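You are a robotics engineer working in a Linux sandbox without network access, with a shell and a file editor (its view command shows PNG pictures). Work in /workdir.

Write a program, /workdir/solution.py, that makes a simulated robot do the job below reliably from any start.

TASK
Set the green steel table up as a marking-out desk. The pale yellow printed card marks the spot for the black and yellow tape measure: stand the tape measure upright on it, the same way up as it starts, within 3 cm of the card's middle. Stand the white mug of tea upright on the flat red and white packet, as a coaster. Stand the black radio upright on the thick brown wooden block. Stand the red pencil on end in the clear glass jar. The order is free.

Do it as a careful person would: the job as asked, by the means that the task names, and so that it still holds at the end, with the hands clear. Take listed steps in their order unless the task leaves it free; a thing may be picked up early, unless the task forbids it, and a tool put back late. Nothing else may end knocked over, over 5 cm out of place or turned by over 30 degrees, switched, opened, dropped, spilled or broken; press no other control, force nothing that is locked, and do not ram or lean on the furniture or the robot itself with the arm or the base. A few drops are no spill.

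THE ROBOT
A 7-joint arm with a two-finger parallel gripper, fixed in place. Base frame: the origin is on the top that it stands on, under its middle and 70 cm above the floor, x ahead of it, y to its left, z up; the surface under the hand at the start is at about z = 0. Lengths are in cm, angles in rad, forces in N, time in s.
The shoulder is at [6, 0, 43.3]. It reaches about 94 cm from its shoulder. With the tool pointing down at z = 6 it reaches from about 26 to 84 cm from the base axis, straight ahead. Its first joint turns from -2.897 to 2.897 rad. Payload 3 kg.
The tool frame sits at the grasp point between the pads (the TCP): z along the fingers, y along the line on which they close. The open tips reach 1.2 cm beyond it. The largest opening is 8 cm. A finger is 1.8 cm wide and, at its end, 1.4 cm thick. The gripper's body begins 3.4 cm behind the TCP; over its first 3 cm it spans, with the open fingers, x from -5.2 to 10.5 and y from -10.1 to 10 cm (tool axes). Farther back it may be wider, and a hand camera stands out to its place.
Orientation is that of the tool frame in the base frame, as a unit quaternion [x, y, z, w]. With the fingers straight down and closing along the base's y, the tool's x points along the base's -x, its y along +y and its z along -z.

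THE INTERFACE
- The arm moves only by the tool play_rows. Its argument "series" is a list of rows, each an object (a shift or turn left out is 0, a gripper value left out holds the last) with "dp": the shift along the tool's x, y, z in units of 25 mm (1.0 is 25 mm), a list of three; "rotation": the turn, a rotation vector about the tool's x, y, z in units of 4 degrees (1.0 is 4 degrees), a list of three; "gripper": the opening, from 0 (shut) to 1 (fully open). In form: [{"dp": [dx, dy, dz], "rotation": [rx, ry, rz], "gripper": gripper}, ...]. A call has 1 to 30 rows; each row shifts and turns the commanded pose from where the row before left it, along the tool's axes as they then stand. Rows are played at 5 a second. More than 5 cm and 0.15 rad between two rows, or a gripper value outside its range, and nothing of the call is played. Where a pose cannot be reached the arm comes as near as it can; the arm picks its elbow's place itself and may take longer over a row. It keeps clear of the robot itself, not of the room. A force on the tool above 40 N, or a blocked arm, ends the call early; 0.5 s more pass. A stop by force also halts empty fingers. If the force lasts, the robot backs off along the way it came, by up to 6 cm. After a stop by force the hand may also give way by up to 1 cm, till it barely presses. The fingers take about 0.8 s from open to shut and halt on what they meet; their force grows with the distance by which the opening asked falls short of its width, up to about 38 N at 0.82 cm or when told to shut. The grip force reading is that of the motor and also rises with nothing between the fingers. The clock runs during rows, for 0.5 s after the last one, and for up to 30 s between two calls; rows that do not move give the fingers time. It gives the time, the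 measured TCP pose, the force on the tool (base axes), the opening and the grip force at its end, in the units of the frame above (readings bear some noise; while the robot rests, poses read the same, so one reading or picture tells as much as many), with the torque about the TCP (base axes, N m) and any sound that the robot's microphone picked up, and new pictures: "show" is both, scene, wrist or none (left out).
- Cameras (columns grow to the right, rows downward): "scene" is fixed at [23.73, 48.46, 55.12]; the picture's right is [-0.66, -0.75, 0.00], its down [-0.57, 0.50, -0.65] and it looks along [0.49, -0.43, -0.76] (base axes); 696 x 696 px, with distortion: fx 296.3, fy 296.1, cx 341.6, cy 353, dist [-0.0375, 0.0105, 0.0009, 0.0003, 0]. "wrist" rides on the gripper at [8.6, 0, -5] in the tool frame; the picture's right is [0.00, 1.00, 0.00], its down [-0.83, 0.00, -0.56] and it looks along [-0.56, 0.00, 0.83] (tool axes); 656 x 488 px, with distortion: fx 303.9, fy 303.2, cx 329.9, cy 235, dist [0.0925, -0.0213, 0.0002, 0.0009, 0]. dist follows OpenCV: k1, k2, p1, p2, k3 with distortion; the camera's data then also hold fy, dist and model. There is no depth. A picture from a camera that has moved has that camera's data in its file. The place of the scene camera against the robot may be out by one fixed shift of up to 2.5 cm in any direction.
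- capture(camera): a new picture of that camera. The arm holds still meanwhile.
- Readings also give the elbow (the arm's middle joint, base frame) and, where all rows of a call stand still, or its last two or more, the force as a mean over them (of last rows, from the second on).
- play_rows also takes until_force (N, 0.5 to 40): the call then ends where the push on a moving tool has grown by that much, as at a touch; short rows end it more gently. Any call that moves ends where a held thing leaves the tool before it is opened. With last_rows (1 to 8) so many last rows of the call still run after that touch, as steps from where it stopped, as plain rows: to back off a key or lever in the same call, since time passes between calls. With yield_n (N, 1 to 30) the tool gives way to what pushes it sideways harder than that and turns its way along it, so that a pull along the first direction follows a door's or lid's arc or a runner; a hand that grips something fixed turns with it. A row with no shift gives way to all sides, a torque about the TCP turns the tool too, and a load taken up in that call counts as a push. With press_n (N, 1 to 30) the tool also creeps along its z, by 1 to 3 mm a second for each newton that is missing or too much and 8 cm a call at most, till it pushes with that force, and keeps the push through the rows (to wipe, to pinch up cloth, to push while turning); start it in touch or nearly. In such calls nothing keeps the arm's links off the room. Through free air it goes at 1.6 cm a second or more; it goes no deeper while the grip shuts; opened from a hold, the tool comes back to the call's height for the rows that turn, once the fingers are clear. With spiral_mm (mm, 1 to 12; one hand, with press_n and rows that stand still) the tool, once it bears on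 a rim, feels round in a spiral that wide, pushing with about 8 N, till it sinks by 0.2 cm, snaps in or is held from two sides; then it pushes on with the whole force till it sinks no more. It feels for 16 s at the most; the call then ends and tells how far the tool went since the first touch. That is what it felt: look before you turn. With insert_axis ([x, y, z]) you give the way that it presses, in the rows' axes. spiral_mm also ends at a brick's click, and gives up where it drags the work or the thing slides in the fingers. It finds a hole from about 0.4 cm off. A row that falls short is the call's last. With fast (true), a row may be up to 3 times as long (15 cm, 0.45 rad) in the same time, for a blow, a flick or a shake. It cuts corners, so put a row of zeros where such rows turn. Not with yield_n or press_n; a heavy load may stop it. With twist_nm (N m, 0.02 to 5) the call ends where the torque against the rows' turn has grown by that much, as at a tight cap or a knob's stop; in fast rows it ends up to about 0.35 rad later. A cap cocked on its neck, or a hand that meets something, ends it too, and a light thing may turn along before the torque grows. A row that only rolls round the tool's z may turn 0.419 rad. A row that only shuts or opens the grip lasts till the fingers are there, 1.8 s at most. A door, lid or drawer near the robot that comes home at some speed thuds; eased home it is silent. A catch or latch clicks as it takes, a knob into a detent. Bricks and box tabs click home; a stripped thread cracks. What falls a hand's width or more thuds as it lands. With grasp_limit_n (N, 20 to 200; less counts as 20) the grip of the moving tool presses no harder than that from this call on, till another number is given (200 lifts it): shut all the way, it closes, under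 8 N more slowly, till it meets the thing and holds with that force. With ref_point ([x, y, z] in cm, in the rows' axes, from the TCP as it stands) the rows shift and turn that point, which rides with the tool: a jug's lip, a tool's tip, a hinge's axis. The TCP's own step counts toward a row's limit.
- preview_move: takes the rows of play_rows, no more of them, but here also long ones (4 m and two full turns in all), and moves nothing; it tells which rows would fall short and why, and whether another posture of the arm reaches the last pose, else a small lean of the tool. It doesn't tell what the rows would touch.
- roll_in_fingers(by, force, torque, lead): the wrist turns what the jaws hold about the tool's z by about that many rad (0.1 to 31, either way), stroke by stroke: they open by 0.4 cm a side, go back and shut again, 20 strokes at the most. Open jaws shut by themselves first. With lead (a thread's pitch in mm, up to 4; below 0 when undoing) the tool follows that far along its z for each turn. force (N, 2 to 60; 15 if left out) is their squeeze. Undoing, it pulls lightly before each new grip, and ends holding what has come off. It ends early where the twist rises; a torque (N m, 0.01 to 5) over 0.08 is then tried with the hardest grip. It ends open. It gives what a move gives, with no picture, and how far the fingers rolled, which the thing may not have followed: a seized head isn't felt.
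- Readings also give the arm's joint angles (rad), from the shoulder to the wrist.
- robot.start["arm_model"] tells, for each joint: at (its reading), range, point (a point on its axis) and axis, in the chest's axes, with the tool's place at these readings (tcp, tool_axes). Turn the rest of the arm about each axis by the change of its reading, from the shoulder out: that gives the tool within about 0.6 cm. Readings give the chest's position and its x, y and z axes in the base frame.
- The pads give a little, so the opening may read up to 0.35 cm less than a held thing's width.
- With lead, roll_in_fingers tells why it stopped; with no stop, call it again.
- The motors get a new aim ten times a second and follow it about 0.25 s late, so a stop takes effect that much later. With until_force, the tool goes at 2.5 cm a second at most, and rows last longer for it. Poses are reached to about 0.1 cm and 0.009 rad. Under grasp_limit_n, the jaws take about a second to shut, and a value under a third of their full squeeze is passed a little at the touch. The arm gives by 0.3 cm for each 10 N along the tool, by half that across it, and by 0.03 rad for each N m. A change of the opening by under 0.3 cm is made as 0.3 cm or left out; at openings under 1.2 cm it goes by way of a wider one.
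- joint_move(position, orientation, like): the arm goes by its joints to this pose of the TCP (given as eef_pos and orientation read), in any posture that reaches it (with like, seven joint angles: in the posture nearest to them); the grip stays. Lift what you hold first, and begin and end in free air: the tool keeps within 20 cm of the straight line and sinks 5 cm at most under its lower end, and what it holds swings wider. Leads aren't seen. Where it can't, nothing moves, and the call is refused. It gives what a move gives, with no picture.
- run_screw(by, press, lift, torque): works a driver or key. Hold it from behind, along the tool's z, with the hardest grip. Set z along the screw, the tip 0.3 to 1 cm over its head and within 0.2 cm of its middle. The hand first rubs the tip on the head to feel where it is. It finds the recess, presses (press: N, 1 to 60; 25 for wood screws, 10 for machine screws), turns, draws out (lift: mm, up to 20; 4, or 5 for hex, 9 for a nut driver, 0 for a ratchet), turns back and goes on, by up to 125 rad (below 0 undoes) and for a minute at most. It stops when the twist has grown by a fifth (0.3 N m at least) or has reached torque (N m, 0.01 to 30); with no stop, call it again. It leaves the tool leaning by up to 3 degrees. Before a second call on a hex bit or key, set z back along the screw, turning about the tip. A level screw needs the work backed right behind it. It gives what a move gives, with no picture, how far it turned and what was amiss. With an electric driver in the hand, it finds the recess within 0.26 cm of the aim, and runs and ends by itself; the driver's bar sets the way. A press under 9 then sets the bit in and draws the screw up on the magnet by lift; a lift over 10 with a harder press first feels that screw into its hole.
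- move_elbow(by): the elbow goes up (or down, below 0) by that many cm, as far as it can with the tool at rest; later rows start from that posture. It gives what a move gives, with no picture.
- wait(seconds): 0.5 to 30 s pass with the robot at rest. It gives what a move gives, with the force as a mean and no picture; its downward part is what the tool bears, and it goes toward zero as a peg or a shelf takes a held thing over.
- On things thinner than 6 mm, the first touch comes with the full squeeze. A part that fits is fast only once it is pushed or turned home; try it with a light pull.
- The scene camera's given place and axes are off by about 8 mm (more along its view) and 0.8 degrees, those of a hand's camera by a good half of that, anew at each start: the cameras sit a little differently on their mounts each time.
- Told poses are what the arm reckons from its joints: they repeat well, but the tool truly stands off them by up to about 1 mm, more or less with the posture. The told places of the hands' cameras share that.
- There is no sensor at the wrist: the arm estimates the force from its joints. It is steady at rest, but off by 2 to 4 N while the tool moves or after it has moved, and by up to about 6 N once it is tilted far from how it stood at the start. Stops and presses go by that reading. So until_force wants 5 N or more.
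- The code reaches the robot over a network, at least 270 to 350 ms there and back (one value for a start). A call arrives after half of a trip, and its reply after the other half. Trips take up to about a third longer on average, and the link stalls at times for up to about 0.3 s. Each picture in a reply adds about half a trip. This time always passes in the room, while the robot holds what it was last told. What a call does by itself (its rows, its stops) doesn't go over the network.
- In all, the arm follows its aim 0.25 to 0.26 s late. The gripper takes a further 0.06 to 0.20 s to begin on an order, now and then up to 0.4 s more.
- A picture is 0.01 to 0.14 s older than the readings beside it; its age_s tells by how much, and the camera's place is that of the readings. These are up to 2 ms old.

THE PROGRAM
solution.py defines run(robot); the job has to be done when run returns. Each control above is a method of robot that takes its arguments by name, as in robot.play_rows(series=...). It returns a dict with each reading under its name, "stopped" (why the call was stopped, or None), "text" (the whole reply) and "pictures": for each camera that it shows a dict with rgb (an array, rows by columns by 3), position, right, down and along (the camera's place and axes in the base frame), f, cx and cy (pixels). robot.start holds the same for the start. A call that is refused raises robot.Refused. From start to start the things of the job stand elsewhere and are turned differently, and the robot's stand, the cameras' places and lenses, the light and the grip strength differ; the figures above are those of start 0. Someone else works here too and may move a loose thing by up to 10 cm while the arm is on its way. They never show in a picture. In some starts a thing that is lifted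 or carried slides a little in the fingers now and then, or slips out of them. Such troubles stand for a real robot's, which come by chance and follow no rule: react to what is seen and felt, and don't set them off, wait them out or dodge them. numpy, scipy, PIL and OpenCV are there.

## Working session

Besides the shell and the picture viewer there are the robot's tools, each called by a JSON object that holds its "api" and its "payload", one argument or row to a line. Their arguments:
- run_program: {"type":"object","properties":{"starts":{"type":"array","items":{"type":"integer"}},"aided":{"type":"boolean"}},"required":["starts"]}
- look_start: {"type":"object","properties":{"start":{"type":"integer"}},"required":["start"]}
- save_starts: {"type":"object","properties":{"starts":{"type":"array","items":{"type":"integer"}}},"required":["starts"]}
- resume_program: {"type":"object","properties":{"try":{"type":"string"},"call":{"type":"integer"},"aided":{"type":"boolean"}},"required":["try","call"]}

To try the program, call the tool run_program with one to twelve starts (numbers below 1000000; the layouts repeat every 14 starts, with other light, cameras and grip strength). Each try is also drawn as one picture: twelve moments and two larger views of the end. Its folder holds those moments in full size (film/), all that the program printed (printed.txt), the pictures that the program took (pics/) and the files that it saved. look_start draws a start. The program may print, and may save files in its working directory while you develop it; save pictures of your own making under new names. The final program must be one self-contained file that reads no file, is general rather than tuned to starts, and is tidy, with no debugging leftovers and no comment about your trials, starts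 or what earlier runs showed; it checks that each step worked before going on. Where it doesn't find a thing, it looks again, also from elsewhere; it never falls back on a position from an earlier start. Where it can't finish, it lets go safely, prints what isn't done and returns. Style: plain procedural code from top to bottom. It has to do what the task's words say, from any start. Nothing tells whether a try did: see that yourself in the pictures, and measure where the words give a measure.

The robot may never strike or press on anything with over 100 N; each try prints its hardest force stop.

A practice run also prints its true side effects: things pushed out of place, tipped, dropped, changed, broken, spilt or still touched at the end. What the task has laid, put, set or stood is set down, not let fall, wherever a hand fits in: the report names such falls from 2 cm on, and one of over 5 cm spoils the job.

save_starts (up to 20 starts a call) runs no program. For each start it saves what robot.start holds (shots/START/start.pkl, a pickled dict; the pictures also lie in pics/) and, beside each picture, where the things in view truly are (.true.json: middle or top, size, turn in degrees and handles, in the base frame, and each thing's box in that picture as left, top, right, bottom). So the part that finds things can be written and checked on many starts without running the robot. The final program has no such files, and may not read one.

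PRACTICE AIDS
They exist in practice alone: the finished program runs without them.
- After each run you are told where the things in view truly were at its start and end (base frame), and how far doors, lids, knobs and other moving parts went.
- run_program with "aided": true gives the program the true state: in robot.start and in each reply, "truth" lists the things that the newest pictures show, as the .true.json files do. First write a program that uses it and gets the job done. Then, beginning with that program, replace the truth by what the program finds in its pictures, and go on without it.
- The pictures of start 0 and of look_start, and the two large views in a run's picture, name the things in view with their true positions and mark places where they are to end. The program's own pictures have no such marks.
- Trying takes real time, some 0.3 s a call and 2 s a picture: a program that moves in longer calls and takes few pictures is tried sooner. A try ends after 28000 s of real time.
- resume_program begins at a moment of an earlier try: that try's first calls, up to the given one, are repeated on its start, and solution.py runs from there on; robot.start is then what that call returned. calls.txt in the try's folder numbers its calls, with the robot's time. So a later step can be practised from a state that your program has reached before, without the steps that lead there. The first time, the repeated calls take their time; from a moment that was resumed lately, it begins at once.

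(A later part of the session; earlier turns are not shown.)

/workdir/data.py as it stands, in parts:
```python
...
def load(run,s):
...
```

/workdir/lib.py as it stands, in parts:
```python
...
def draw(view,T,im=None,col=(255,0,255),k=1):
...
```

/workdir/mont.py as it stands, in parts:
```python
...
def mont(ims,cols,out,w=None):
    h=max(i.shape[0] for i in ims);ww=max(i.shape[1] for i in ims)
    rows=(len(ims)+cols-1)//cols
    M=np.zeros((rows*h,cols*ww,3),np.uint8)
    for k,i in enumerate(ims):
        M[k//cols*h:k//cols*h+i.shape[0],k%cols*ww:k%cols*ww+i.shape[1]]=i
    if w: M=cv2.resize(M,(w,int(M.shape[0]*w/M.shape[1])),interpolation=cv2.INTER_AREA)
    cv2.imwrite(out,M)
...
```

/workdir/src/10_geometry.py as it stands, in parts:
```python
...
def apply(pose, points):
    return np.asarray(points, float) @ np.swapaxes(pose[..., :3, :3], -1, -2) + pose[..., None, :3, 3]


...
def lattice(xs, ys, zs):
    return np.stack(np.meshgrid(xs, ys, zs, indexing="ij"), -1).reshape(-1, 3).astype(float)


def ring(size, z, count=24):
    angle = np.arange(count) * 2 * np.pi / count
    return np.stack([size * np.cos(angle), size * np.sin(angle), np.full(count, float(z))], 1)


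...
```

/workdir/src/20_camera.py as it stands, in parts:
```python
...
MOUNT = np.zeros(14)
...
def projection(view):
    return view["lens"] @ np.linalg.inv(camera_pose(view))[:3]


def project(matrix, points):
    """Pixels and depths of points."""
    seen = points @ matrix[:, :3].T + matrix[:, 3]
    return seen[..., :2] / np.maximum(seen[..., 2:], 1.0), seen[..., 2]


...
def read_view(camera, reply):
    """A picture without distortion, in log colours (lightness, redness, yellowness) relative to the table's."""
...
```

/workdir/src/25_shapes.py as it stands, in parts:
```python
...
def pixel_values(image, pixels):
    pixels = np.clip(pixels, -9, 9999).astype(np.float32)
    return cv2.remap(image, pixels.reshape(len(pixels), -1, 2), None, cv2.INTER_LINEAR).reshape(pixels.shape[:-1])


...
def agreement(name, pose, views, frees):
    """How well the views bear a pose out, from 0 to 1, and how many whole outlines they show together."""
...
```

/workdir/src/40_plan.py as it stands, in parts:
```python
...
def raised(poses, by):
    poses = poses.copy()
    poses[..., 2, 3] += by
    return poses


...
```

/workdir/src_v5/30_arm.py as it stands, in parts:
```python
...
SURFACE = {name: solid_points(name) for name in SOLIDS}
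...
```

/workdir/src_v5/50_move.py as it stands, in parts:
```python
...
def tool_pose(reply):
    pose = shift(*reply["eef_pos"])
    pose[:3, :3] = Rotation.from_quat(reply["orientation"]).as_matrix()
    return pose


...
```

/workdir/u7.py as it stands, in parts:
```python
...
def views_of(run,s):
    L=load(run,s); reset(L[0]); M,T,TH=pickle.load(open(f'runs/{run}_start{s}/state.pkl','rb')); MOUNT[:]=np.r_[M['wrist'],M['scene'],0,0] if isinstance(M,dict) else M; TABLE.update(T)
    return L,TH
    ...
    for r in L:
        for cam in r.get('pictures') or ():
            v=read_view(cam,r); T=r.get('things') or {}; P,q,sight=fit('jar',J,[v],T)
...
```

```bash
cd /workdir && python3 rep.py 027 | cut -c1-1300; cat runs/027_start*/printed.txt | head
```

```text
177 : pencil->jar c3.4 dz-0.31 OK | radio->block c1.8 dz-0.26 OK | mug->packet c4.4 dz0.12 OK | tape->card c0.4 dz0.04 OK |
178 : radio->block c1.2 dz-0.26 OK | pencil->jar c5.2 nopick FAIL | pencil->jar c4.5 nopick FAIL | pencil->jar c5.1 nopick FAIL | pencil->jar c4.2 nopick FAIL | pencil->jar c5.2 nopick FAIL | pencil->jar c4.3 nopick FAIL | mug->packet c2.5 dz2.31 OK | tape->card c0.7 NOCARRY dz2.48 ANEW None len9 NOCARRY dz2.52 ANEW None len9 NOCARRY dz2.50 ANEW None len0 [#121 play_ 3  t403 [56.98, -53.34, 6.76] F [-1.9, -0.4, 4.0] gap 3.18 stopped in row 3: the force on the tool passed its limit at 42 N (the readings are from after the stop) stops so far: 1,] NOCARRY dz2.26 ANEW None len0 dz2.26 FAIL | tape->card c2.4 dz0.04 OK | pencil->jar c6.5 {LOCATE pencil False} dz0.26 OK |
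179 : pencil->jar c5.3 dz-0.24 OK | mug->packet c3.0 dz0.14 OK | radio->block c3.7 dz0.12 OK | tape->card c0.4 dz-0.01 OK |
180 : pencil->jar c3.3 [#21 play_ 4  t71 [41.84, -15.51, 2.98] F [-0.3, -1.0, -0.1] gap 0.0 stopped in row 4: the held thing left the tool] NOCARRY dz-7.41 LOST pencil LOST pencil FAIL | pencil->jar c3.3 dz-0.03 OK | mug->packet c2.0 dz0.15 OK | radio->block c7.9 dz0.37 OK | tape->card c0.5 SLID NOCARRY dz1.45 ANEW None len9 dz0.01 FAIL | tape->card c0.5 dz-0.01 OK |
181 : pencil->jar c3.9 {track(side) tape sure q0.76 s1.00 (41.7 -64.5 0.0 y179)} nopick FAIL | pencil->jar c3.9 {LOCATE pencil False} dz0.07 OK | mug->packet c5.9 dz0.19 OK | radio->block c2.8 dz0.43 OK | tape->card c0.5 {track card UNSURE q0.03 s0.72 (43.3 -54.7 0.0 y118)} {track card UNSURE q0.00 s0.73 (43.3 -54.7 0.0 y118)} dz2.36 FAIL | tape->card c0.4 dz0.05 OK |
182 : pencil->jar c3.7 dz-0.07 OK | mug->packet c1.8 dz0.15 OK | radio->block c3.1 dz-0.36 OK | tape->card c0.8 dz-0.05 OK |
183 : pencil->jar c4.5 {LOCATE pencil False} dz0.66 OK | tape->card c0.5 dz-0.02 OK | mug->packet c2.1 dz0.19 OK | radio->block c2.0 dz-0.26 OK |
184 : pencil->jar c4.5 dz-0.13 OK | mug->packet c3.5 dz0.27 OK | radio->block c1.8 dz-0.25 OK | tape->card c7.7 [#100 play_ 7  t291 [89.63, -3.98, 4.98] F [-0.2, -0.9, 2.2] gap 6.19 out of reach, approached as far as the arm can: row 6 (row 6: the arm is stretched; short by 0.5 cm and 0.0 rad)] SLID NOCARRY dz2.15 ANEW None len0 dz0.03 FAIL | tape->card c1.0 SLID NOCARRY dz1.58 ANEW None len4 dz0.02 FAIL | tape->card c0.7 dz-0.02 OK |
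185 : pencil->jar c3.6 nopick FAIL | pencil->jar c3.7 dz0.07 OK | mug->packet c1.8 dz0.18 OK | radio->block c4.5 dz-0.17 OK | tape->card c0.8 {track card UNSURE q0.51 s0.97 (67.3 8.4 0.0 y53)} dz-0.01 OK |
186 : pencil->jar c3.7 dz-0.08 OK | PLAN NONE of 0 mug->None c7.4 {track(side) packet sure q0.65 s0.72 (62.8 -38.6 0.0 y-1)} dz-0.01 FAIL | radio->block c1.6 {track(side) mug sure q1.00 s1.00 (69.2 -58.1 0.0 y123)} dz-0.28 OK | mug->packet c5.9 {track(side) packet sure q0.67 s0.92 (63.0 -38.4 0.0 y6)} dz0.64 OK | tape->card c0.5 dz-0.03 OK |
187 : pencil->jar c3.4 {LOCATE pencil False} dz0.02 OK | radio->block c6.1 dz-0.33 [#60 play_ 5  t189 [46.96, 73.77, 23.31] F [-1.9, -7.7, 13.8] gap 3.7 out of reach, approached as far as the arm can: row 4 (row 4: the arm is stretched; short by 0.3 cm and 0.0 rad)] OK | tape->card c0.5 dz0.04 OK | mug->packet c3.5 dz0.35 OK |
188 : pencil->jar c6.2 dz0.12 OK | mug->packet c6.6 SLID NOCARRY dz-0.60 ANEW None len17 dz0.90 FAIL | mug->packet c3.3 dz0.95 OK | radio->block c0.7 dz-0.30 OK | tape->card c0.4 dz-0.07 OK |
```

```bash
cd /workdir && for s in 181; do awk '/PLAN tape/{p=1} p' runs/027_start$s/dev.txt | sed 's/ q \[.*\]//' | cut -c1-190 | head -70; done
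```

```text
PLAN tape->card c0.5 g[ 0.  -0.   4.5] ax[-0.  0. -1.] lift2 place(43.3 -54.7 4.6 y178)
   #92 play_ 13  t304 [41.71, -64.54, 13.47] F [-1.8, 0.9, 3.2] gap 6.2
   #93 play_ 1 both t305 [41.71, -64.53, 13.49] F [-1.8, 0.9, 3.1] gap 6.2
  track tape sure q0.95 s1.00 (41.9 -64.8 0.0 y180)
   #94 play_ 8  t308 [41.9, -64.85, 8.71] F [0.1, 1.4, 0.6] gap 6.2
   #95 play_ 1 both t309 [41.9, -64.85, 8.73] F [0.1, 1.5, 0.8] gap 6.2
  track tape sure q0.93 s1.00 (41.9 -64.8 0.0 y179)
   #96 play_ 7  t312 [41.88, -64.79, 4.49] F [-0.9, -0.2, 2.1] gap 6.2
   #97 play_ 1 both t313 [41.88, -64.79, 4.51] F [-0.9, -0.1, 2.0] gap 6.2
  track tape sure q0.88 s1.00 (41.9 -64.8 0.0 y179)
   #98 play_ 3  t316 [41.88, -64.79, 4.51] F [-1.0, -0.3, 2.1] gap 3.19
PICK tape True
   #99 play_ 5  t318 [41.88, -64.77, 6.89] F [-0.1, -1.6, -2.9] gap 3.17
   #100 play_ 8  t320 [43.36, -54.76, 6.95] F [-1.1, -0.3, 1.9] gap 3.17
   #101 play_ 1 both t321 [43.36, -54.76, 6.95] F [-0.1, -1.0, -0.2] gap 3.17
  track card UNSURE q0.03 s0.72 (43.3 -54.7 0.0 y118)
   #102 play_ 2  t323 [43.36, -54.76, 6.95] F [-0.3, -0.9, 1.1] gap 3.17
   #103 play_ 24  t325 [43.36, -54.75, 6.94] F [0.0, -0.5, -0.7] gap 3.17 stopped in row 3: the force on the tool changed by as much as was asked
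   #104 play_ 1 both t326 [43.35, -54.78, 6.96] F [0.1, -0.4, -1.3] gap 3.17
  track card UNSURE q0.00 s0.73 (43.3 -54.7 0.0 y118)
CARRY tape->card True dz 2.36
   #105 play_ 3  t328 [43.34, -54.77, 6.95] F [0.2, -0.4, 1.0] gap 6.16
   #106 play_ 7  t331 [43.37, -54.78, 11.08] F [0.8, -0.1, 0.3] gap 6.16
   #107 play_ 16  t335 [43.15, -54.26, 40.01] F [0.3, 0.2, -0.4] gap 6.16
   #108 joint 0  t337 [40.69, -56.18, 39.97] F [1.3, 1.5, 0.4] gap 6.16
   #109 play_ 1 both t338 [40.67, -56.19, 39.99] F [1.1, 1.4, 0.6] gap 6.16
  track tape sure q0.97 s1.00 (43.0 -55.1 0.1 y180)
   #110 joint 0  t339 [40.67, -56.19, 39.99] F [1.1, 1.3, 0.6] gap 6.16
   #111 play_ 1 both t340 [40.67, -56.19, 39.99] F [1.1, 1.4, 0.7] gap 6.16
  LOCATE card True (43.8 -46.2 0.0 y125)
  track card sure q0.01 s0.78 (43.8 -46.2 0.0 y125)
JOB tape try 1 in_place False cpu 131
   #112 joint 0  t345 [42.8, -54.81, 39.99] F [-0.6, -1.3, 0.0] gap 6.16
PLAN tape->card c0.4 g[ 0.  -0.   4.5] ax[-0.  0. -1.] lift2 place(43.8 -46.2 4.6 y-175)
   #114 play_ 12  t349 [42.95, -55.13, 13.54] F [0.1, 0.4, 0.5] gap 6.16
   #115 play_ 1 both t350 [42.95, -55.13, 13.59] F [0.3, 0.3, 0.3] gap 6.16
  track tape sure q0.86 s1.00 (43.1 -54.9 0.1 y177)
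   #116 play_ 8  t354 [43.03, -54.86, 8.82] F [-0.1, -0.9, 1.5] gap 6.16
   #117 play_ 1 both t355 [43.05, -54.93, 8.82] F [0.0, -0.5, 0.9] gap 6.16
  track tape sure q0.93 s1.00 (43.0 -54.9 0.1 y177)
   #118 play_ 7  t358 [43.03, -54.91, 4.61] F [0.3, -0.7, 0.4] gap 6.16
   #119 play_ 1 both t359 [43.03, -54.91, 4.63] F [0.4, -0.7, 0.5] gap 6.16
  track tape sure q0.90 s1.00 (43.1 -55.0 0.1 y176)
   #120 play_ 3  t361 [43.05, -54.91, 4.63] F [0.2, -0.8, 0.9] gap 3.19
PICK tape True
   #121 play_ 5  t363 [43.05, -54.91, 6.87] F [0.6, 0.4, -3.5] gap 3.19
   #122 play_ 7  t365 [43.81, -46.15, 6.91] F [-0.8, -1.2, -0.9] gap 3.19
   #123 play_ 1 both t366 [43.84, -46.17, 6.94] F [-0.7, -1.2, -0.6] gap 3.19
  track card sure q1.00 s0.75 (43.8 -46.2 0.0 y124)
   #124 play_ 4  t368 [43.84, -46.16, 6.83] F [-0.9, -1.4, -0.6] gap 3.19
   #125 play_ 24  t373 [43.86, -46.18, 4.65] F [-0.6, -0.4, -0.2] gap 3.19 stopped in row 18: the force on the tool changed by as much as was asked
   #126 play_ 1 both t374 [43.88, -46.18, 4.65] F [-0.6, -0.5, -0.5] gap 3.19
  track card sure q0.67 s0.70 (43.8 -46.2 0.0 y124)
CARRY tape->card True dz 0.05
   #127 play_ 3  t376 [43.87, -46.18, 4.64] F [-0.4, -0.6, 1.8] gap 6.18
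   #128 play_ 7  t379 [43.82, -46.17, 8.79] F [0.7, -2.5, 0.7] gap 6.18
   #129 play_ 17  t383 [43.83, -46.15, 40.02] F [0.2, 0.0, 0.3] gap 6.18
   #130 joint 0  t385 [41.43, -48.07, 39.96] F [0.6, 0.0, 2.4] gap 6.18
   #131 play_ 1 both t386 [41.44, -48.07, 39.98] F [0.6, 0.0, 2.5] gap 6.18
  track tape sure q0.97 s1.00 (44.0 -46.3 0.1 y-173)
   #132 joint 0  t388 [41.44, -48.07, 39.98] F [0.7, -0.1, 2.5] gap 6.18
   #133 play_ 1 both t389 [41.44, -48.07, 39.98] F [0.7, -0.1, 2.6] gap 6.18
  track card sure q1.13 s0.80 (43.8 -46.2 0.0 y124)
JOB tape try 2 in_place True cpu 135
   #134 joint 0  t391 [57.61, -41.23, 40.0] F [0.1, 0.9, -0.4] gap 6.18
   #135 play_ 1 both t392 [57.52, -41.25, 39.98] F [0.1, 1.1, -0.6] gap 6.18
  track packet sure q0.99 s0.78 (64.2 -42.9 0.0 y24)
   #136 joint 0  t395 [44.89, -22.14, 40.03] F [1.1, -1.1, 0.8] gap 6.18
   #137 play_ 1 both t396 [44.92, -22.18, 40.03] F [1.0, -1.1, 0.6] gap 6.18
  LOCATE pencil True (47.8 -20.6 5.9 y-135)
```

```bash
cd /workdir && awk '/PLAN tape/{p=1} p' runs/027_start178/dev.txt | sed 's/ q \[.*\]//' | cut -c1-150 | sed -n '8,42p'; cat > u65.py <<'E'
from u7 import *
ims=[]
for s,lo,hi in ((181,97,104),(178,108,122)):
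    L,TH=views_of('027',s)
    o=[]
    for r in L:
        if lo<=r.get('n',0)<=hi and r.get('pictures'):
            im=np.ascontiguousarray(r['pictures']['wrist']['rgb'][...,::-1]); cv2.putText(im,'%d #%d z%.1f'%(s,r['n'],r['eef_pos'][2]),(5,30),0,1,(0,0,255),2); o.append(cv2.resize(im,None,fx=.55,fy=.55))
    ims+=(o+[o[0]*0]*5)[:5]
mont(ims,5,'v/a.png')
E
OMP_NUM_THREADS=1 python3 u65.py
```

```text
   #108 play_ 7  t376 [48.16, -31.53, 4.51] F [0.1, -1.3, -1.0] gap 6.2
   #109 play_ 1 both t377 [48.16, -31.53, 4.53] F [0.2, -1.3, -1.0] gap 6.2
  track tape sure q0.98 s0.78 (48.2 -31.4 0.0 y0)
   #110 play_ 3  t379 [48.16, -31.53, 4.52] F [0.3, -1.2, -1.1] gap 3.2
PICK tape True
   #111 play_ 4  t381 [48.11, -31.46, 6.03] F [-1.0, -0.9, -5.3] gap 3.2
   #112 play_ 14  t385 [52.5, -48.9, 6.0] F [-2.2, -1.2, -5.0] gap 3.2
   #113 play_ 1 both t386 [52.49, -48.9, 6.01] F [-2.3, -1.2, -5.0] gap 3.2
  track card sure q1.28 s0.77 (52.8 -60.4 0.0 y114)
   #114 play_ 6  t388 [52.45, -48.86, 5.23] F [-0.7, -1.7, -3.8] gap 3.18
   #115 play_ 4  t390 [52.55, -48.95, 7.06] F [-0.2, -2.6, -0.3] gap 3.16
   #116 play_ 9  t393 [52.76, -60.41, 7.08] F [-1.3, 0.7, 1.9] gap 3.18
   #117 play_ 1 both t394 [52.77, -60.41, 7.08] F [0.3, -0.1, 1.6] gap 3.18
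  LOCATE card True (51.7 -69.5 0.0 y107)
  track card sure q0.00 s0.72 (51.7 -69.5 0.0 y107)
CARRY tape->card False dz 2.48
ANEW None len9
   #118 play_ 3  t396 [52.82, -60.58, 7.02] F [-4.5, 4.2, 16.7] gap 3.18
CARRY tape->None False dz 2.52
ANEW None len9
   #119 play_ 3  t398 [53.02, -60.79, 6.97] F [-6.8, 6.0, 31.0] gap 3.18
   #120 play_ 8  t401 [56.98, -53.35, 7.0] F [-3.7, -9.7, 28.6] gap 3.18
CARRY tape->None False dz 2.50
ANEW None len0
   #121 play_ 3  t403 [56.98, -53.34, 6.76] F [-1.9, -0.4, 4.0] gap 3.18 stopped in row 3: the force on the tool passed its limit at 42 N (the reading
CARRY tape->None False dz 2.26
ANEW None len0
   #122 play_ 2  t405 [57.03, -53.42, 6.74] F [-4.0, 2.8, 14.4] gap 3.18 stops so far: 1, the hardest at 42 N
   #123 play_ 2  t406 [57.2, -53.59, 6.75] F [-4.0, 0.3, 14.7] gap 3.18 stops so far: 1, the hardest at 42 N
   #124 play_ 1 both t407 [57.2, -53.6, 6.75] F [-3.5, -0.1, 14.5] gap 3.18 stops so far: 1, the hardest at 42 N
   #125 play_ 2  t409 [57.21, -53.6, 6.75] F [-3.1, -0.2, 14.4] gap 3.18 stops so far: 1, the hardest at 42 N
   #126 play_ 1 both t410 [57.22, -53.6, 6.75] F [-3.0, -0.4, 14.4] gap 3.18 stops so far: 1, the hardest at 42 N
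   #127 play_ 19  t412 [57.18, -53.59, 6.76] F [-0.9, -3.1, 2.1] gap 3.18 stopped in row 4: the force on the tool changed by as much as was asked stop
   #128 play_ 1 both t413 [57.17, -53.43, 6.76] F [-0.3, -3.6, 2.4] gap 3.18 stops so far: 1, the hardest at 42 N
CARRY tape->None True dz 2.26
```

View /workdir/v/a.png

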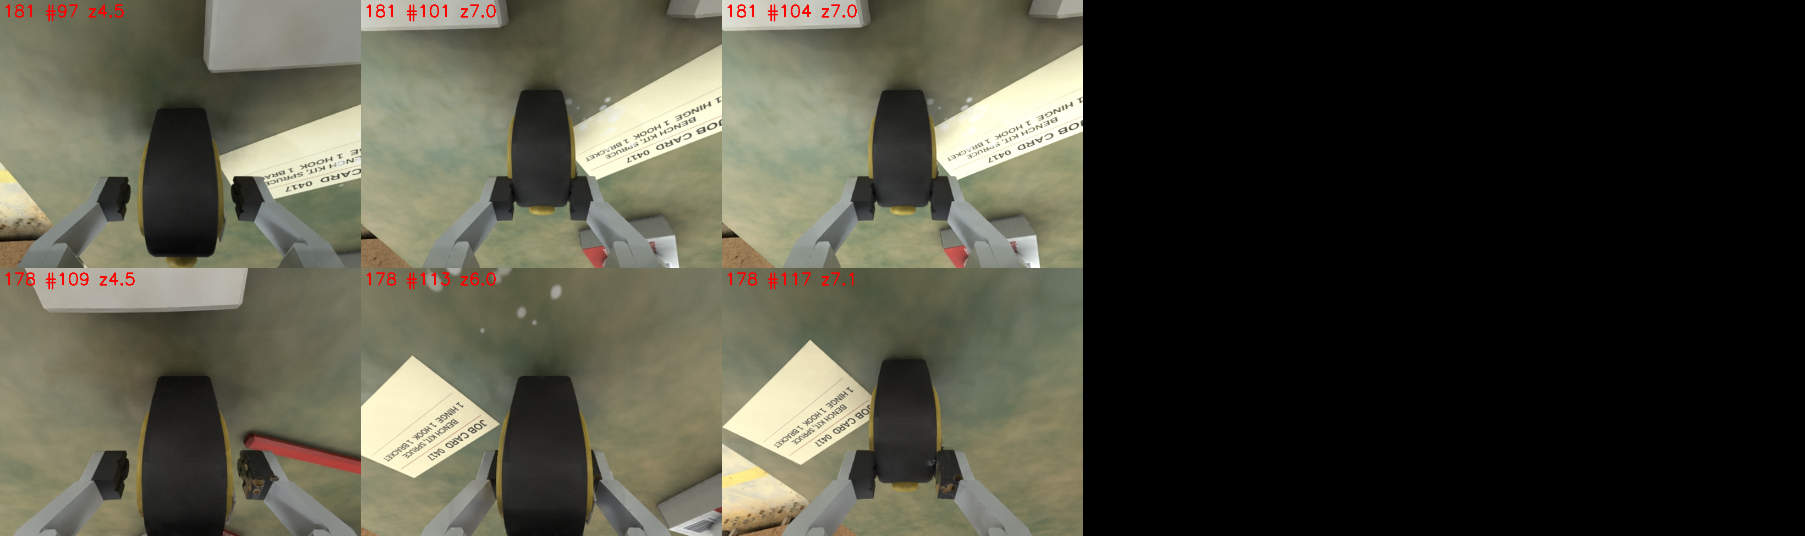

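```bash
cd /workdir && cat > u66.py <<'E'
# slide estimator on the pictures taken while a thing is held
from u7 import *
import re
GAP={'mug':(.25,1.0),'tape':(2.6,3.7),'pencil':(.6,1.6)}
def held_views(run,s):
    L,TH=views_of(run,s); name=None; plan={}
    for l in open(f'runs/{run}_start{s}/dev.txt'):
        if l.startswith('PLAN') and '->' in l: name=l.split()[1].split('->')[0]
        m=re.match(r'   #(\d+)',l)
        if m: plan[int(m[1])]=name
    grasp=None; last=None; k=0
    for r in L[1:]:
        n=plan.get(r.get('n'))
        if n not in GAP or 'finger_gap' not in r: continue
        if not GAP[n][0]<r['finger_gap']<GAP[n][1]: grasp=None; continue
        if grasp is None: grasp=np.linalg.inv(r['things'][n])@tool_pose(r); k+=1
        if 'wrist' in (r.get('pictures') or ()): yield n,k,r,tool_pose(r)@np.linalg.inv(grasp)
if __name__=='__main__':
    runs=[re.search(r'(\d+)_start(\d+)',f).groups() for p in ('01[349]','02[0-9]') for f in sorted(glob.glob('runs/%s_start*/dev.txt'%p))]
    R=[]
    for run,s in runs[int(sys.argv[1])::2]:
        s=int(s)
        for n,k,r,P in held_views(run,s):
            v=read_view('wrist',r); v['colour']=v['colour'].astype(np.float16)
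            R.append(dict(s=s,name=n,k=k,n=r['n'],t=r['t'],pose=P,view=v,mount=MOUNT.copy(),things=r['things']))
    pickle.dump(R,open('v/h%s.pkl'%sys.argv[1],'wb'))
E
cat > u67.py <<'E'
from u7 import *
R=pickle.load(open('v/h0.pkl','rb'))+pickle.load(open('v/h1.pkl','rb'))
for r in R: r['view']['colour']=r['view']['colour'].astype(np.float32)
DS=np.arange(-.6,3.4,.3)
def scores(r):
    MOUNT[:]=r['mount']; v=r['view']; free=v['free'].astype(np.float32)
    return np.array([agreement(r['name'],raised(r['pose'],-d),[v],[free]) for d in DS])
if __name__=='__main__':
  for n in ('tape','mug','pencil'):
    rr=[r for r in R if r['name']==n]; S=np.array([scores(r) for r in rr]); b=S[:,:,0].argmax(1)
    print(n,len(rr),'hist',np.bincount(b),'best q',np.percentile(S[:,:,0].max(1),(0,5,50)).round(2),'sight',np.percentile(S[:,2,1],(0,5,50)).round(2))
    print('   ',[(r['s'],r['n'],round(float(DS[k]),1),round(float(q[k,0]),2),round(float(q[2,0]),2),'h%.1f'%apply(r['pose'],SURFACE[n])[:,2].min()) for r,k,q in zip(rr,b,S) if abs(DS[k])>.5][:60])
E
export OMP_NUM_THREADS=1; (python3 u66.py 0 & python3 u66.py 1; wait); python3 u67.py
```

```text
Still running in the background as job /tmp/bash_jobs.1000/a9907d8d0047 (pid 9484).
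```

```bash
sleep 5; ps aux --sort=-%mem | head -5 | cut -c1-200; free -m; ls -la /workdir/v/h*.pkl; cat /tmp/bash_jobs.1000/a9907d8d0047/stdout /tmp/bash_jobs.1000/a9907d8d0047/stderr
```

```text
USER       PID %CPU %MEM    VSZ   RSS TTY      STAT START   TIME COMMAND
root         1  0.4  0.3  66024 14108 ?        S<Ll Dec27   1:51 /process_api --firecracker-init --addr 0.0.0.0:2024 --max-ws-buffer-size 32768 --block-local-connections --log-vsock-port 5002 --contro
agent     9622  0.0  0.1   7112  4224 ?        R    03:36   0:00 ps aux --sort=-%mem
agent      445  0.0  0.0   6000  3460 ?        Ss   Dec27   0:00 bash /dev/fd/3
               total        used        free      shared  buff/cache   available
Mem:            3984         377        3619          13         222        3607
Swap:              0           0           0
-rw-r--r-- 1 agent agent 708785890 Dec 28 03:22 /workdir/v/h0.pkl
-rw-r--r-- 1 agent agent 728971607 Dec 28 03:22 /workdir/v/h1.pkl
bash: line 252:  9493 Killed                     python3 u67.py
```

```bash
cd /workdir && rm v/h?.pkl && sed -i "s#v\['colour'\]=v\['colour'\].astype(np.float16)#lk=(likeness(v,n)*127).astype(np.int8); jpg=cv2.imencode('.jpg',show(v))[1]; v={a:v[a] for a in ('camera','lens','pose','effect','tool')}|dict(free=cv2.imencode('.png',v['free'])[1],lk=lk,jpg=jpg)#" u66.py && cat > u67.py <<'E'
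from u7 import *
R=pickle.load(open('v/h0.pkl','rb'))+pickle.load(open('v/h1.pkl','rb'))
def vw(r):
    MOUNT[:]=r['mount']; v=dict(r['view']); v['free']=cv2.imdecode(v['free'],0); v[r['name']]=v['lk']/np.float32(127); return v
DS=np.arange(-.6,3.4,.3)
def scores(r):
    v=vw(r); free=v['free'].astype(np.float32)
    return np.array([agreement(r['name'],raised(r['pose'],-d),[v],[free]) for d in DS])
if __name__=='__main__':
  for n in ('tape','mug','pencil'):
    rr=[r for r in R if r['name']==n]; S=np.array([scores(r) for r in rr]); b=S[:,:,0].argmax(1)
    print(n,len(rr),'hist',np.bincount(b),'best q',np.percentile(S[:,:,0].max(1),(0,5,50)).round(2),'sight',np.percentile(S[:,2,1],(0,5,50)).round(2))
    print('   ',[(r['s'],r['n'],round(float(DS[k]),1),round(float(q[k,0]),2),round(float(q[2,0]),2),'h%.1f'%apply(r['pose'],SURFACE[n])[:,2].min()) for r,k,q in zip(rr,b,S) if DS[k]>.5][:45])
E
export OMP_NUM_THREADS=1; (timeout 400 python3 u66.py 0 & timeout 400 python3 u66.py 1; wait); ls -la v/h?.pkl; timeout 150 python3 u67.py
```

```text
-rw-r--r-- 1 agent agent 122268342 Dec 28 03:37 v/h0.pkl
-rw-r--r-- 1 agent agent 125633682 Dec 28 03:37 v/h1.pkl
tape 239 hist [35 85 53  5  7 14  8 14  4  7  4  3] best q [0.17 0.69 0.99] sight [0.44 0.45 0.53]
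    [(122, 98, 1.8, 0.66, 0.49, 'h1.5'), (122, 102, 1.5, 0.91, 0.54, 'h3.0'), (122, 104, 1.5, 0.91, 0.54, 'h3.0'), (122, 106, 1.5, 0.77, 0.54, 'h1.5'), (126, 143, 0.9, 0.92, 0.83, 'h1.6'), (126, 147, 0.9, 0.92, 0.83, 'h3.1'), (126, 149, 0.9, 0.92, 0.83, 'h3.1'), (126, 151, 0.9, 0.92, 0.83, 'h1.6'), (129, 107, 0.6, 0.73, 0.69, 'h3.0'), (129, 109, 0.6, 0.71, 0.7, 'h3.0'), (129, 111, 0.6, 0.66, 0.56, 'h2.7'), (133, 288, 0.6, 0.77, 0.68, 'h3.0'), (133, 290, 0.6, 0.77, 0.69, 'h1.6'), (133, 339, 1.8, 0.75, 0.68, 'h1.6'), (133, 343, 2.7, 0.84, 0.65, 'h3.0'), (133, 345, 2.7, 0.84, 0.64, 'h3.0'), (133, 347, 2.7, 0.83, 0.63, 'h2.7'), (136, 111, 1.5, 0.6, 0.42, 'h1.5'), (136, 115, 1.2, 0.87, 0.55, 'h3.0'), (136, 117, 1.2, 0.97, 0.54, 'h3.0'), (136, 119, 1.2, 0.86, 0.52, 'h1.6'), (165, 93, 1.5, 0.93, 0.76, 'h2.4'), (165, 96, 1.5, 0.93, 0.76, 'h1.9'), (175, 130, 1.5, 1.0, 0.72, 'h1.5'), (175, 134, 0.9, 0.94, 0.72, 'h3.1'), (175, 136, 0.9, 0.94, 0.72, 'h3.1'), (175, 138, 1.5, 0.97, 0.72, 'h1.6'), (181, 101, 2.4, 0.87, 0.48, 'h2.4'), (181, 104, 2.4, 0.89, 0.48, 'h2.4'), (144, 147, 0.9, 0.88, 0.62, 'h1.5'), (144, 151, 0.9, 0.93, 0.6, 'h2.7'), (144, 153, 0.6, 0.93, 0.62, 'h2.7'), (144, 155, 0.6, 0.95, 0.6, 'h1.2'), (152, 109, 1.5, 0.89, 0.68, 'h1.6'), (152, 113, 2.1, 0.93, 0.46, 'h3.1'), (152, 115, 2.1, 0.95, 0.46, 'h3.1'), (152, 117, 2.4, 0.93, 0.48, 'h2.7'), (161, 105, 1.5, 0.97, 0.73, 'h1.6'), (161, 109, 0.9, 1.0, 0.74, 'h3.0'), (161, 111, 0.9, 1.0, 0.74, 'h3.0'), (161, 113, 0.9, 0.97, 0.74, 'h1.6'), (161, 132, 1.2, 0.9, 0.56, 'h1.6'), (161, 136, 0.9, 0.9, 0.55, 'h3.0'), (161, 138, 0.9, 0.9, 0.55, 'h3.0'), (161, 140, 0.9, 0.9, 0.58, 'h1.6')]
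mug 208 hist [40 29 63 41  8  8  7  5  1  3  0  2  1] best q [0.23 0.34 0.77] sight [0.44 0.47 0.52]
    [(118, 61, 2.1, 0.27, 0.1, 'h4.6'), (118, 64, 0.9, 0.3, 0.21, 'h2.6'), (122, 78, 0.6, 0.94, 0.82, 'h4.6'), (126, 68, 0.9, 0.84, 0.81, 'h4.7'), (129, 58, 0.6, 0.91, 0.88, 'h2.5'), (151, 48, 0.6, 0.85, 0.82, 'h4.7'), (153, 76, 0.6, 0.95, 0.92, 'h4.6'), (159, 116, 0.6, 0.78, 0.59, 'h1.6'), (159, 133, 1.2, 0.65, 0.59, 'h1.5'), (159, 137, 1.2, 1.02, 0.72, 'h2.8'), (159, 139, 1.5, 0.96, 0.73, 'h2.8'), (159, 141, 1.2, 0.78, 0.67, 'h1.5'), (159, 165, 1.5, 0.55, 0.42, 'h2.8'), (167, 52, 2.7, 0.34, 0.28, 'h4.7'), (167, 55, 1.5, 0.38, 0.33, 'h3.0'), (177, 82, 1.2, 0.68, 0.57, 'h2.6'), (130, 90, 0.6, 0.58, 0.43, 'h2.5'), (150, 75, 0.9, 0.95, 0.91, 'h4.7'), (150, 78, 1.2, 0.89, 0.82, 'h2.5'), (158, 68, 2.7, 0.44, 0.22, 'h4.7'), (152, 61, 1.2, 0.78, 0.67, 'h4.6'), (152, 64, 1.2, 0.72, 0.67, 'h3.6'), (157, 104, 0.6, 0.91, 0.77, 'h2.7'), (172, 68, 2.1, 0.41, 0.26, 'h4.6'), (174, 63, 0.9, 0.38, 0.23, 'h4.6'), (174, 66, 0.9, 0.4, 0.31, 'h2.5'), (186, 92, 2.1, 0.31, 0.14, 'h4.6'), (186, 95, 1.8, 0.28, 0.21, 'h3.0'), (188, 55, 1.5, 0.26, 0.18, 'h1.7'), (188, 57, 1.5, 0.23, 0.16, 'h1.7'), (188, 61, 0.9, 0.5, 0.46, 'h3.2'), (188, 63, 0.9, 0.55, 0.5, 'h3.1'), (188, 65, 3.0, 0.57, 0.5, 'h2.7'), (188, 86, 0.9, 0.76, 0.53, 'h4.7'), (188, 89, 0.6, 0.68, 0.44, 'h3.4')]
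pencil 194 hist [45 12 31 39 20 12  8  4  2  2  1  6  7  5] best q [0.   0.   0.98] sight [0.05 0.09 0.19]
    [(118, 33, 1.2, 0.99, 0.99, 'h11.0'), (122, 50, 0.9, 0.91, 0.9, 'h1.4'), (124, 24, 0.6, 0.99, 0.99, 'h1.3'), (124, 26, 0.9, 0.99, 0.99, 'h1.3'), (124, 30, 0.6, 0.99, 0.99, 'h10.8'), (129, 27, 1.2, 1.0, 1.0, 'h1.5'), (136, 63, 0.6, 0.99, 0.97, 'h1.2'), (140, 33, 2.1, 0.98, 0.98, 'h10.9'), (145, 29, 1.5, 1.0, 1.0, 'h1.5'), (145, 33, 3.3, 0.98, 0.98, 'h10.9'), (147, 74, 2.7, 0.84, 0.84, 'h11.0'), (149, 35, 1.5, 0.99, 0.63, 'h11.0'), (149, 38, 1.2, 0.99, 0.7, 'h0.2'), (151, 24, 0.6, 0.99, 0.91, 'h11.0'), (151, 27, 0.9, 0.99, 0.92, 'h0.2'), (153, 24, 2.7, 0.99, 0.99, 'h1.4'), (153, 28, 3.0, 0.98, 0.98, 'h10.9'), (159, 29, 3.3, 0.99, 0.99, 'h1.3'), (159, 33, 2.7, 0.98, 0.98, 'h10.8'), (159, 35, 1.8, 0.98, 0.98, 'h10.8'), (163, 23, 0.6, 0.76, 0.29, 'h1.4'), (163, 25, 1.2, 0.78, 0.23, 'h1.3'), (167, 24, 3.0, 1.0, 0.99, 'h1.6'), (171, 29, 1.2, 1.0, 1.0, 'h1.4'), (171, 33, 3.0, 0.98, 0.98, 'h10.9'), (173, 37, 3.0, 0.98, 0.98, 'h10.9'), (175, 53, 0.9, 0.94, 0.92, 'h1.5'), (175, 57, 0.6, 0.96, 0.91, 'h2.7'), (175, 60, 0.9, 0.98, 0.91, 'h4.8'), (177, 25, 0.9, 0.7, 0.66, 'h1.4'), (177, 29, 1.2, 0.98, 0.68, 'h10.9'), (177, 32, 1.2, 0.99, 0.75, 'h0.1'), (181, 29, 2.1, 0.99, 0.99, 'h1.4'), (183, 29, 3.3, 0.98, 0.98, 'h10.9'), (185, 36, 2.4, 1.0, 0.94, 'h1.5'), (187, 25, 3.0, 1.0, 0.99, 'h1.4'), (120, 49, 0.6, 0.99, 0.99, 'h11.0'), (125, 24, 3.3, 0.99, 0.99, 'h1.4'), (125, 28, 0.6, 0.98, 0.82, 'h11.0'), (131, 42, 0.9, 1.0, 1.0, 'h1.5'), (135, 29, 0.6, 0.94, 0.92, 'h10.7'), (135, 32, 0.9, 0.94, 0.93, 'h0.0'), (144, 34, 1.8, 0.99, 0.5, 'h1.5'), (146, 98, 2.7, 0.98, 0.98, 'h10.9'), (148, 28, 2.7, 0.98, 0.98, 'h11.0')]
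```

```bash
cd /workdir && cat > u68.py <<'E'
from u67 import *
ims=[]
for s,k in ((178,0),(188,0),(152,0),(159,0),(167,0),(174,0)):
    rr=[r for r in R if r['s']==s and r['name']=='mug']; o=[]
    for r in rr[:7]:
        v=vw(r); im=cv2.imdecode(v['jpg'],1); draw(v,{'mug':r['pose']},im)
        cv2.putText(im,'%d #%d k%d h%.1f'%(s,r['n'],r['k'],apply(r['pose'],SURFACE['mug'])[:,2].min()),(5,40),0,1.4,(0,0,255),3); o.append(cv2.resize(im,None,fx=.4,fy=.4))
    ims+=o
mont(ims,7,'v/a.png')
E
OMP_NUM_THREADS=1 python3 u68.py
```

```text
(no output)
```

View /workdir/v/a.png

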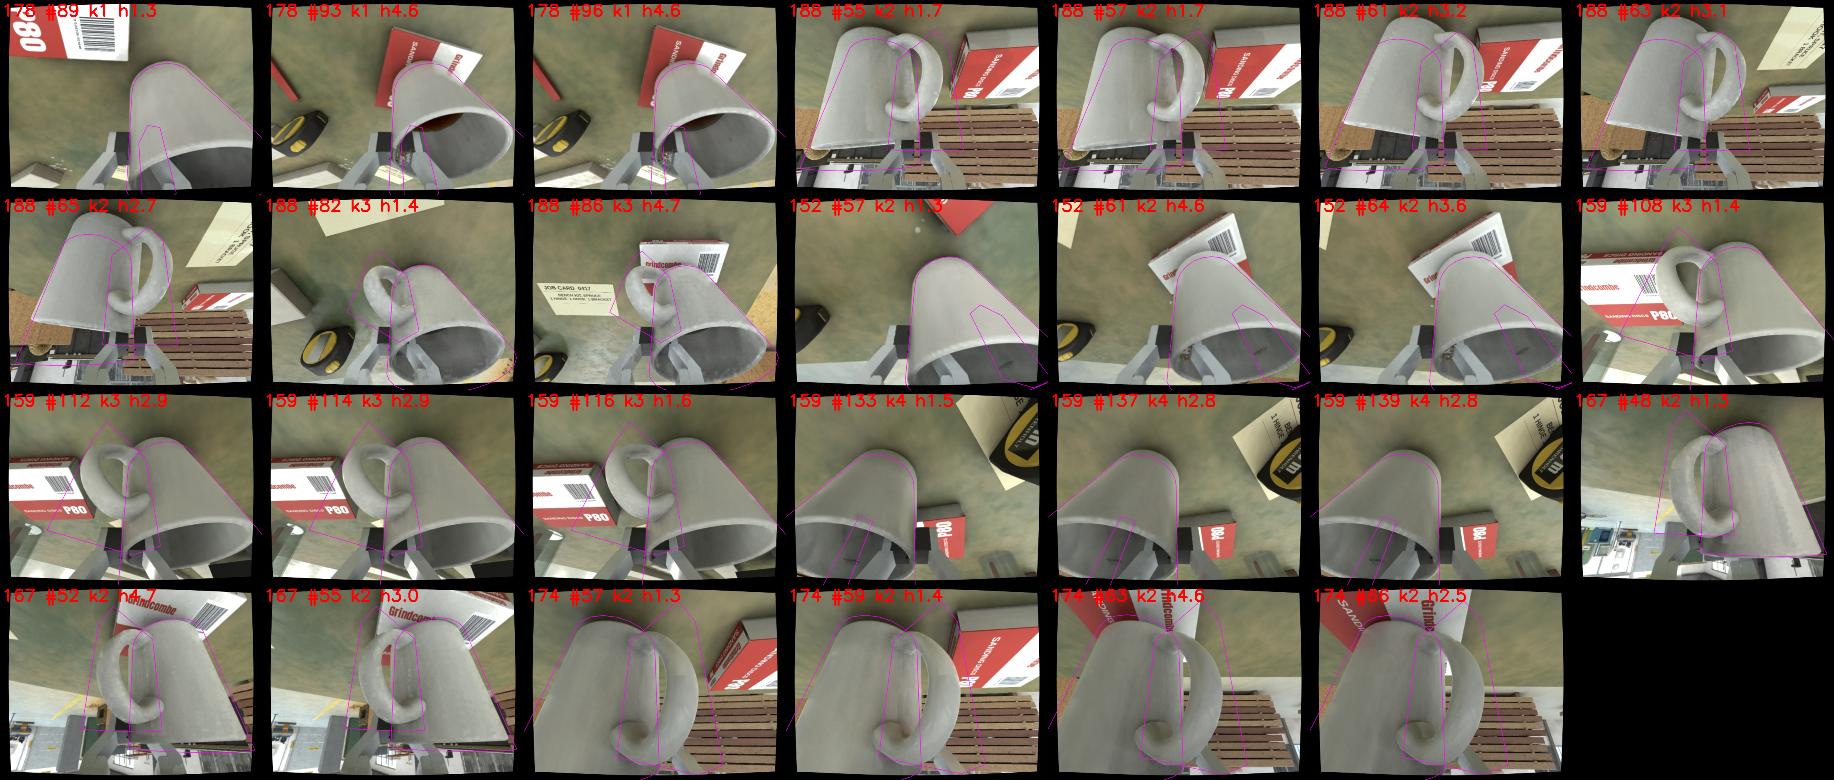

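```bash
cd /workdir && cat > u69.py <<'E'
from u7 import *
import re
from u66 import GAP
SIDES={'mug':(ring(3.9,0,40),9.6),'tape':(lattice(np.linspace(-3,3,13),(-1.6,0,1.6),(0,)),6.6)}
def side_pattern(view,name,pose):
    base,top=SIDES[name]
    points=apply(pose,base[:,None]+np.arange(-4.5,top+1,0.1)[:,None]*(0,0,1))
    pixels,_=project(projection(view),points)
    free=cv2.erode(pixel_values(view['free'].astype(np.float32),pixels),np.ones((1,9)))
    light=cv2.GaussianBlur(pixel_values(view['colour'][...,0],pixels),(9,1),1.5)
    return np.tanh(np.gradient(light,axis=1)/0.04)*(free>.99)
def fall(ref,cur):
    sc=cv2.matchTemplate(cur,np.ascontiguousarray(ref[:,40:-5]),cv2.TM_CCORR_NORMED)[0]
    return (40-sc.argmax())/10,sc
if __name__=='__main__':
    runs=[re.search(r'(\d+)_start(\d+)',f).groups() for p in ('01[349]','02[0-9]') for f in sorted(glob.glob('runs/%s_start*/dev.txt'%p))]
    R=[]
    for run,s in runs[int(sys.argv[1])::2]:
        s=int(s); L,TH=views_of(run,s); name=None; plan={}; dz={}
        for l in open(f'runs/{run}_start{s}/dev.txt'):
            if l.startswith('PLAN') and '->' in l: name=l.split()[1].split('->')[0]
            m=re.match(r'   #(\d+)',l)
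            if m: plan[int(m[1])]=name; k=int(m[1])
            if l.startswith('CARRY'): dz[k]=l.split()[-3]+l.split()[-1]
        grasp=None
        for r in L[1:]:
            n=plan.get(r.get('n'))
            if n not in SIDES or 'finger_gap' not in r: continue
            pic='wrist' in (r.get('pictures') or ())
            if not GAP[n][0]<r['finger_gap']<GAP[n][1] or n=='mug' and r['finger_gap']>1:
                grasp=None
                if pic: pre=r
                continue
            if grasp is None:
                grasp=np.linalg.inv(r['things'][n])@tool_pose(r); row=dict(s=s,name=n,pats=[],n=[],dz=[]); R.append(row)
                row['pre']=side_pattern(read_view('wrist',pre),n,r['things'][n])
            if pic: row['pats'].append(side_pattern(read_view('wrist',r),n,tool_pose(r)@np.linalg.inv(grasp))); row['n'].append(r['n'])
            if r['n'] in dz: row['dz'].append(dz[r['n']])
    pickle.dump(R,open('v/h%s.pkl'%sys.argv[1],'wb'))
E
cat > u70.py <<'E'
from u69 import *
R=pickle.load(open('v/h0.pkl','rb'))+pickle.load(open('v/h1.pkl','rb'))
for n in SIDES:
    ok=[]
    for r in R:
        if r['name']!=n or not r['pats']: continue
        a=[fall(r['pre'],p) for p in r['pats']]; b=[fall(r['pats'][0],p) for p in r['pats'][1:]]
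        odd=max(abs(x[0]) for x in a+b)>.45 or any('F' in d or abs(float(d[4:]))>.5 for d in r['dz'])
        if odd: print(n,r['s'],r['n'][0],*r['dz'],'pre:',*['%.1f(%.2f/%.2f)'%(d,sc.max(),sc[37:].max()) for d,sc in a[:4]],' first:',*['%.1f(%.2f/%.2f)'%(d,sc.max(),sc[37:].max()) for d,sc in b[:2]])
        else: ok+=[(d,sc.max(),sc[:33].max()) for d,sc in a]
    ok=np.array(ok); print(n,'plain',len(ok),np.percentile(ok[:,0],(0,50,100)),np.percentile(ok[:,1],(0,5,50)),np.percentile(ok[:,1]-ok[:,2],(0,5,50)))
E
export OMP_NUM_THREADS=1; (timeout 400 python3 u69.py 0 & timeout 400 python3 u69.py 1; wait); timeout 150 python3 u70.py | cut -c1-200
```

```text
mug 122 74 True0.48 pre: 0.1(0.64/0.64) 0.5(0.42/0.35) 0.5(0.46/0.40)  first: 0.3(0.66/0.66) 0.3(0.69/0.69)
mug 126 62 True0.52 pre: 0.1(0.56/0.56) 0.0(0.58/0.58) 0.8(0.33/0.19) 0.7(0.38/0.28)  first: 0.0(0.92/0.92) 0.5(0.43/0.39)
mug 133 202 True1.15 pre: 0.9(0.26/0.22) 0.9(0.16/0.10) 0.8(0.17/0.12)  first: 0.2(0.49/0.49) 0.2(0.55/0.55)
mug 153 72 True0.20 pre: 0.8(0.46/0.39) 0.6(0.43/0.38) 0.6(0.45/0.40)  first: 0.0(0.86/0.86) 0.0(0.85/0.85)
mug 159 108 False-0.98 True0.25 pre: 1.3(0.24/0.05) 1.8(0.21/0.04) 1.7(0.21/0.04) 1.8(0.19/0.05)  first: 0.3(0.55/0.55) 0.3(0.54/0.54)
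mug 159 133 False-0.98 True0.12 pre: 1.7(0.34/0.06) 1.8(0.29/0.04) 1.8(0.28/0.04) 1.6(0.31/0.05)  first: -0.1(0.89/0.89) 0.0(0.89/0.89)
mug 159 158 True0.44 pre: 0.2(0.44/0.44) 0.6(0.30/0.14) 0.7(0.34/0.18)  first: 0.5(0.42/0.40) 0.5(0.46/0.43)
mug 167 48 True0.60 pre: 0.0(0.39/0.39) 0.4(0.13/0.12) 0.1(0.12/0.12)  first: 0.4(0.38/0.36) 0.3(0.39/0.39)
mug 177 75 True0.12 pre: 0.4(0.55/0.50) 0.5(0.42/0.31) 0.4(0.54/0.50)  first: 0.0(0.75/0.75) 0.0(0.75/0.75)
mug 131 92 False-0.87 False1.46 True0.35 pre: 1.4(0.29/-0.01) 1.9(0.21/0.00) 1.9(0.21/0.01) 1.9(0.21/0.00)  first: 0.5(0.45/0.40) 0.5(0.45/0.40)
mug 144 74 False-1.04 True0.08 pre: 0.2(0.38/0.38) 0.1(0.38/0.38) 0.1(0.38/0.38) 0.0(0.40/0.40)  first: 0.0(0.96/0.96) 0.0(0.96/0.96)
mug 152 57 True1.28 pre: 0.2(0.65/0.65) 1.9(0.35/-0.06) 1.9(0.37/-0.05)  first: 1.7(0.46/-0.01) 1.7(0.48/-0.01)
mug 157 97 True0.30 pre: 0.2(0.52/0.52) 0.9(0.26/0.24) 0.7(0.34/0.32)  first: 0.2(0.63/0.63) 0.1(0.70/0.70)
mug 172 64 True0.62 pre: 0.4(0.21/0.21) 1.0(0.20/0.07) 0.8(0.18/0.12)  first: 0.0(0.40/0.40) 0.0(0.38/0.38)
mug 178 89 True2.31 pre: 0.7(0.62/0.33) 1.2(0.18/-0.01) 1.2(0.18/-0.02)  first: 0.6(0.14/0.12) 0.6(0.14/0.13)
mug 186 88 True0.64 pre: 0.0(0.46/0.46) 0.0(0.16/0.16) 0.0(0.13/0.13)  first: 0.1(0.28/0.28) 0.0(0.28/0.28)
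mug 188 55 False-0.60 True0.90 pre: 2.3(0.16/0.05) 2.3(0.15/0.04) 3.6(0.15/0.06) 3.6(0.19/0.01)  first: 0.0(0.83/0.83) 0.0(0.30/0.30)
mug 188 82 True0.95 pre: 0.8(0.19/0.15) 1.0(0.17/0.07) 1.9(0.13/0.11)  first: 0.0(0.66/0.66) 0.0(0.69/0.69)
mug plain 146 [-0.3  0.1  0.4] [0.21 0.3  0.47] [0.08 0.14 0.36]
tape 122 98 False1.47 True0.04 pre: 1.8(0.47/-0.02) 1.8(0.46/-0.07) 1.7(0.47/-0.06) 1.8(0.47/-0.03)  first: 0.0(0.86/0.86) 0.0(0.85/0.85)
tape 124 133 False1.39 True-0.08 pre: 0.0(0.64/0.64) 0.0(0.61/0.61) 0.0(0.62/0.62)  first: 0.0(0.86/0.86) 0.0(0.87/0.87)
tape 126 143 False1.43 True0.06 pre: 1.7(0.56/0.07) 1.8(0.50/0.07) 1.8(0.51/0.07) 1.9(0.51/0.07)  first: 0.0(0.91/0.91) 0.0(0.91/0.91)
tape 129 103 False1.47 True1.09 pre: 2.5(0.44/0.04) 3.5(0.28/0.18) 3.6(0.27/0.17) 3.5(0.29/0.21)  first: 0.6(0.44/0.25) 0.6(0.44/0.25)
tape 133 282 False1.49 True0.08 pre: 3.5(0.27/-0.06) 4.0(0.19/-0.05) 3.9(0.20/-0.05) 4.0(0.18/-0.07)  first: 0.1(0.84/0.84) 0.1(0.84/0.84)
tape 133 309 False-1.25 True0.06 pre: 0.0(0.74/0.74) 0.0(0.65/0.65) 0.0(0.69/0.69) 0.0(0.70/0.70)  first: 0.0(0.88/0.88) 0.0(0.90/0.90)
tape 133 339 False1.44 True1.14 pre: 2.1(0.44/0.11) 3.4(0.33/0.12) 3.4(0.32/0.11) 3.3(0.34/0.12)  first: 1.7(0.45/0.32) 1.7(0.45/0.32)
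tape 136 111 False1.47 True0.02 pre: 2.2(0.47/-0.01) 2.0(0.44/-0.08) 2.0(0.45/-0.08) 2.1(0.47/0.01)  first: 0.0(0.93/0.93) 0.0(0.92/0.92)
tape 165 93 True1.85 pre: 2.2(0.40/-0.12) 2.2(0.41/-0.11)  first: -0.1(0.87/0.87)
tape 169 49 False1.52 True0.05 pre: 3.5(0.48/-0.16) 3.4(0.47/-0.17) 3.6(0.46/-0.17) 3.5(0.48/-0.17)  first: 0.0(0.92/0.92) 0.0(0.92/0.92)
tape 175 130 False1.49 True0.06 pre: 2.2(0.48/0.17) 2.2(0.45/0.15) 2.2(0.45/0.13) 2.1(0.47/0.15)  first: 0.0(0.87/0.87) 0.0(0.86/0.86)
tape 181 101 True2.36 pre: 2.8(0.33/-0.04) 2.7(0.31/-0.03)  first: 0.0(0.97/0.97)
tape 144 147 False1.18 True-0.02 pre: 1.7(0.52/-0.06) 1.5(0.51/-0.02) 1.5(0.51/-0.03) 1.5(0.53/-0.01)  first: -0.1(0.87/0.87) -0.1(0.87/0.87)
tape 152 109 False1.57 True1.13 pre: 2.9(0.42/-0.07) 3.4(0.40/-0.00) 3.4(0.39/-0.01) 3.4(0.39/0.00)  first: 1.1(0.57/0.36) 1.1(0.57/0.35)
tape 161 105 False1.56 True0.01 pre: 1.9(0.27/0.12) 2.0(0.24/0.12) 2.0(0.25/0.12) 1.9(0.26/0.11)  first: 0.0(0.92/0.92) 0.0(0.92/0.92)
tape 161 132 False1.51 True0.04 pre: 2.0(0.52/-0.13) 2.0(0.50/-0.10) 2.0(0.50/-0.11) 2.0(0.50/-0.11)  first: 0.0(0.79/0.79) 0.0(0.79/0.79)
tape 178 113 False2.48 False2.52 False2.50 False2.26 True2.26 pre: 0.0(0.66/0.66) 2.9(0.45/0.03) 2.7(0.42/-0.06) 2.7(0.42/-0.06)  first: 2.8(0.33/-0.07) 3.7(0.31/-0.15)
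tape 180 115 False1.45 True0.01 pre: 2.4(0.48/-0.14) 2.0(0.48/-0.07) 2.0(0.48/-0.07) 2.2(0.48/-0.04)  first: 0.0(0.85/0.85) 0.0(0.86/0.86)
tape 184 105 False2.15 True0.03 pre: 2.2(0.49/0.14) 2.0(0.45/0.16) 2.1(0.45/0.16) 2.2(0.49/0.16)  first: 0.0(0.86/0.86) 0.0(0.86/0.86)
tape 184 132 False1.58 True0.02 pre: 2.1(0.27/0.26) 1.9(0.23/0.20) 2.1(0.23/0.22) 2.1(0.27/0.24)  first: 0.0(0.83/0.83) 0.0(0.81/0.81)
tape plain 163 [-0.1  0.   0.2] [0.41 0.48 0.61] [0.11 0.17 0.32]
```

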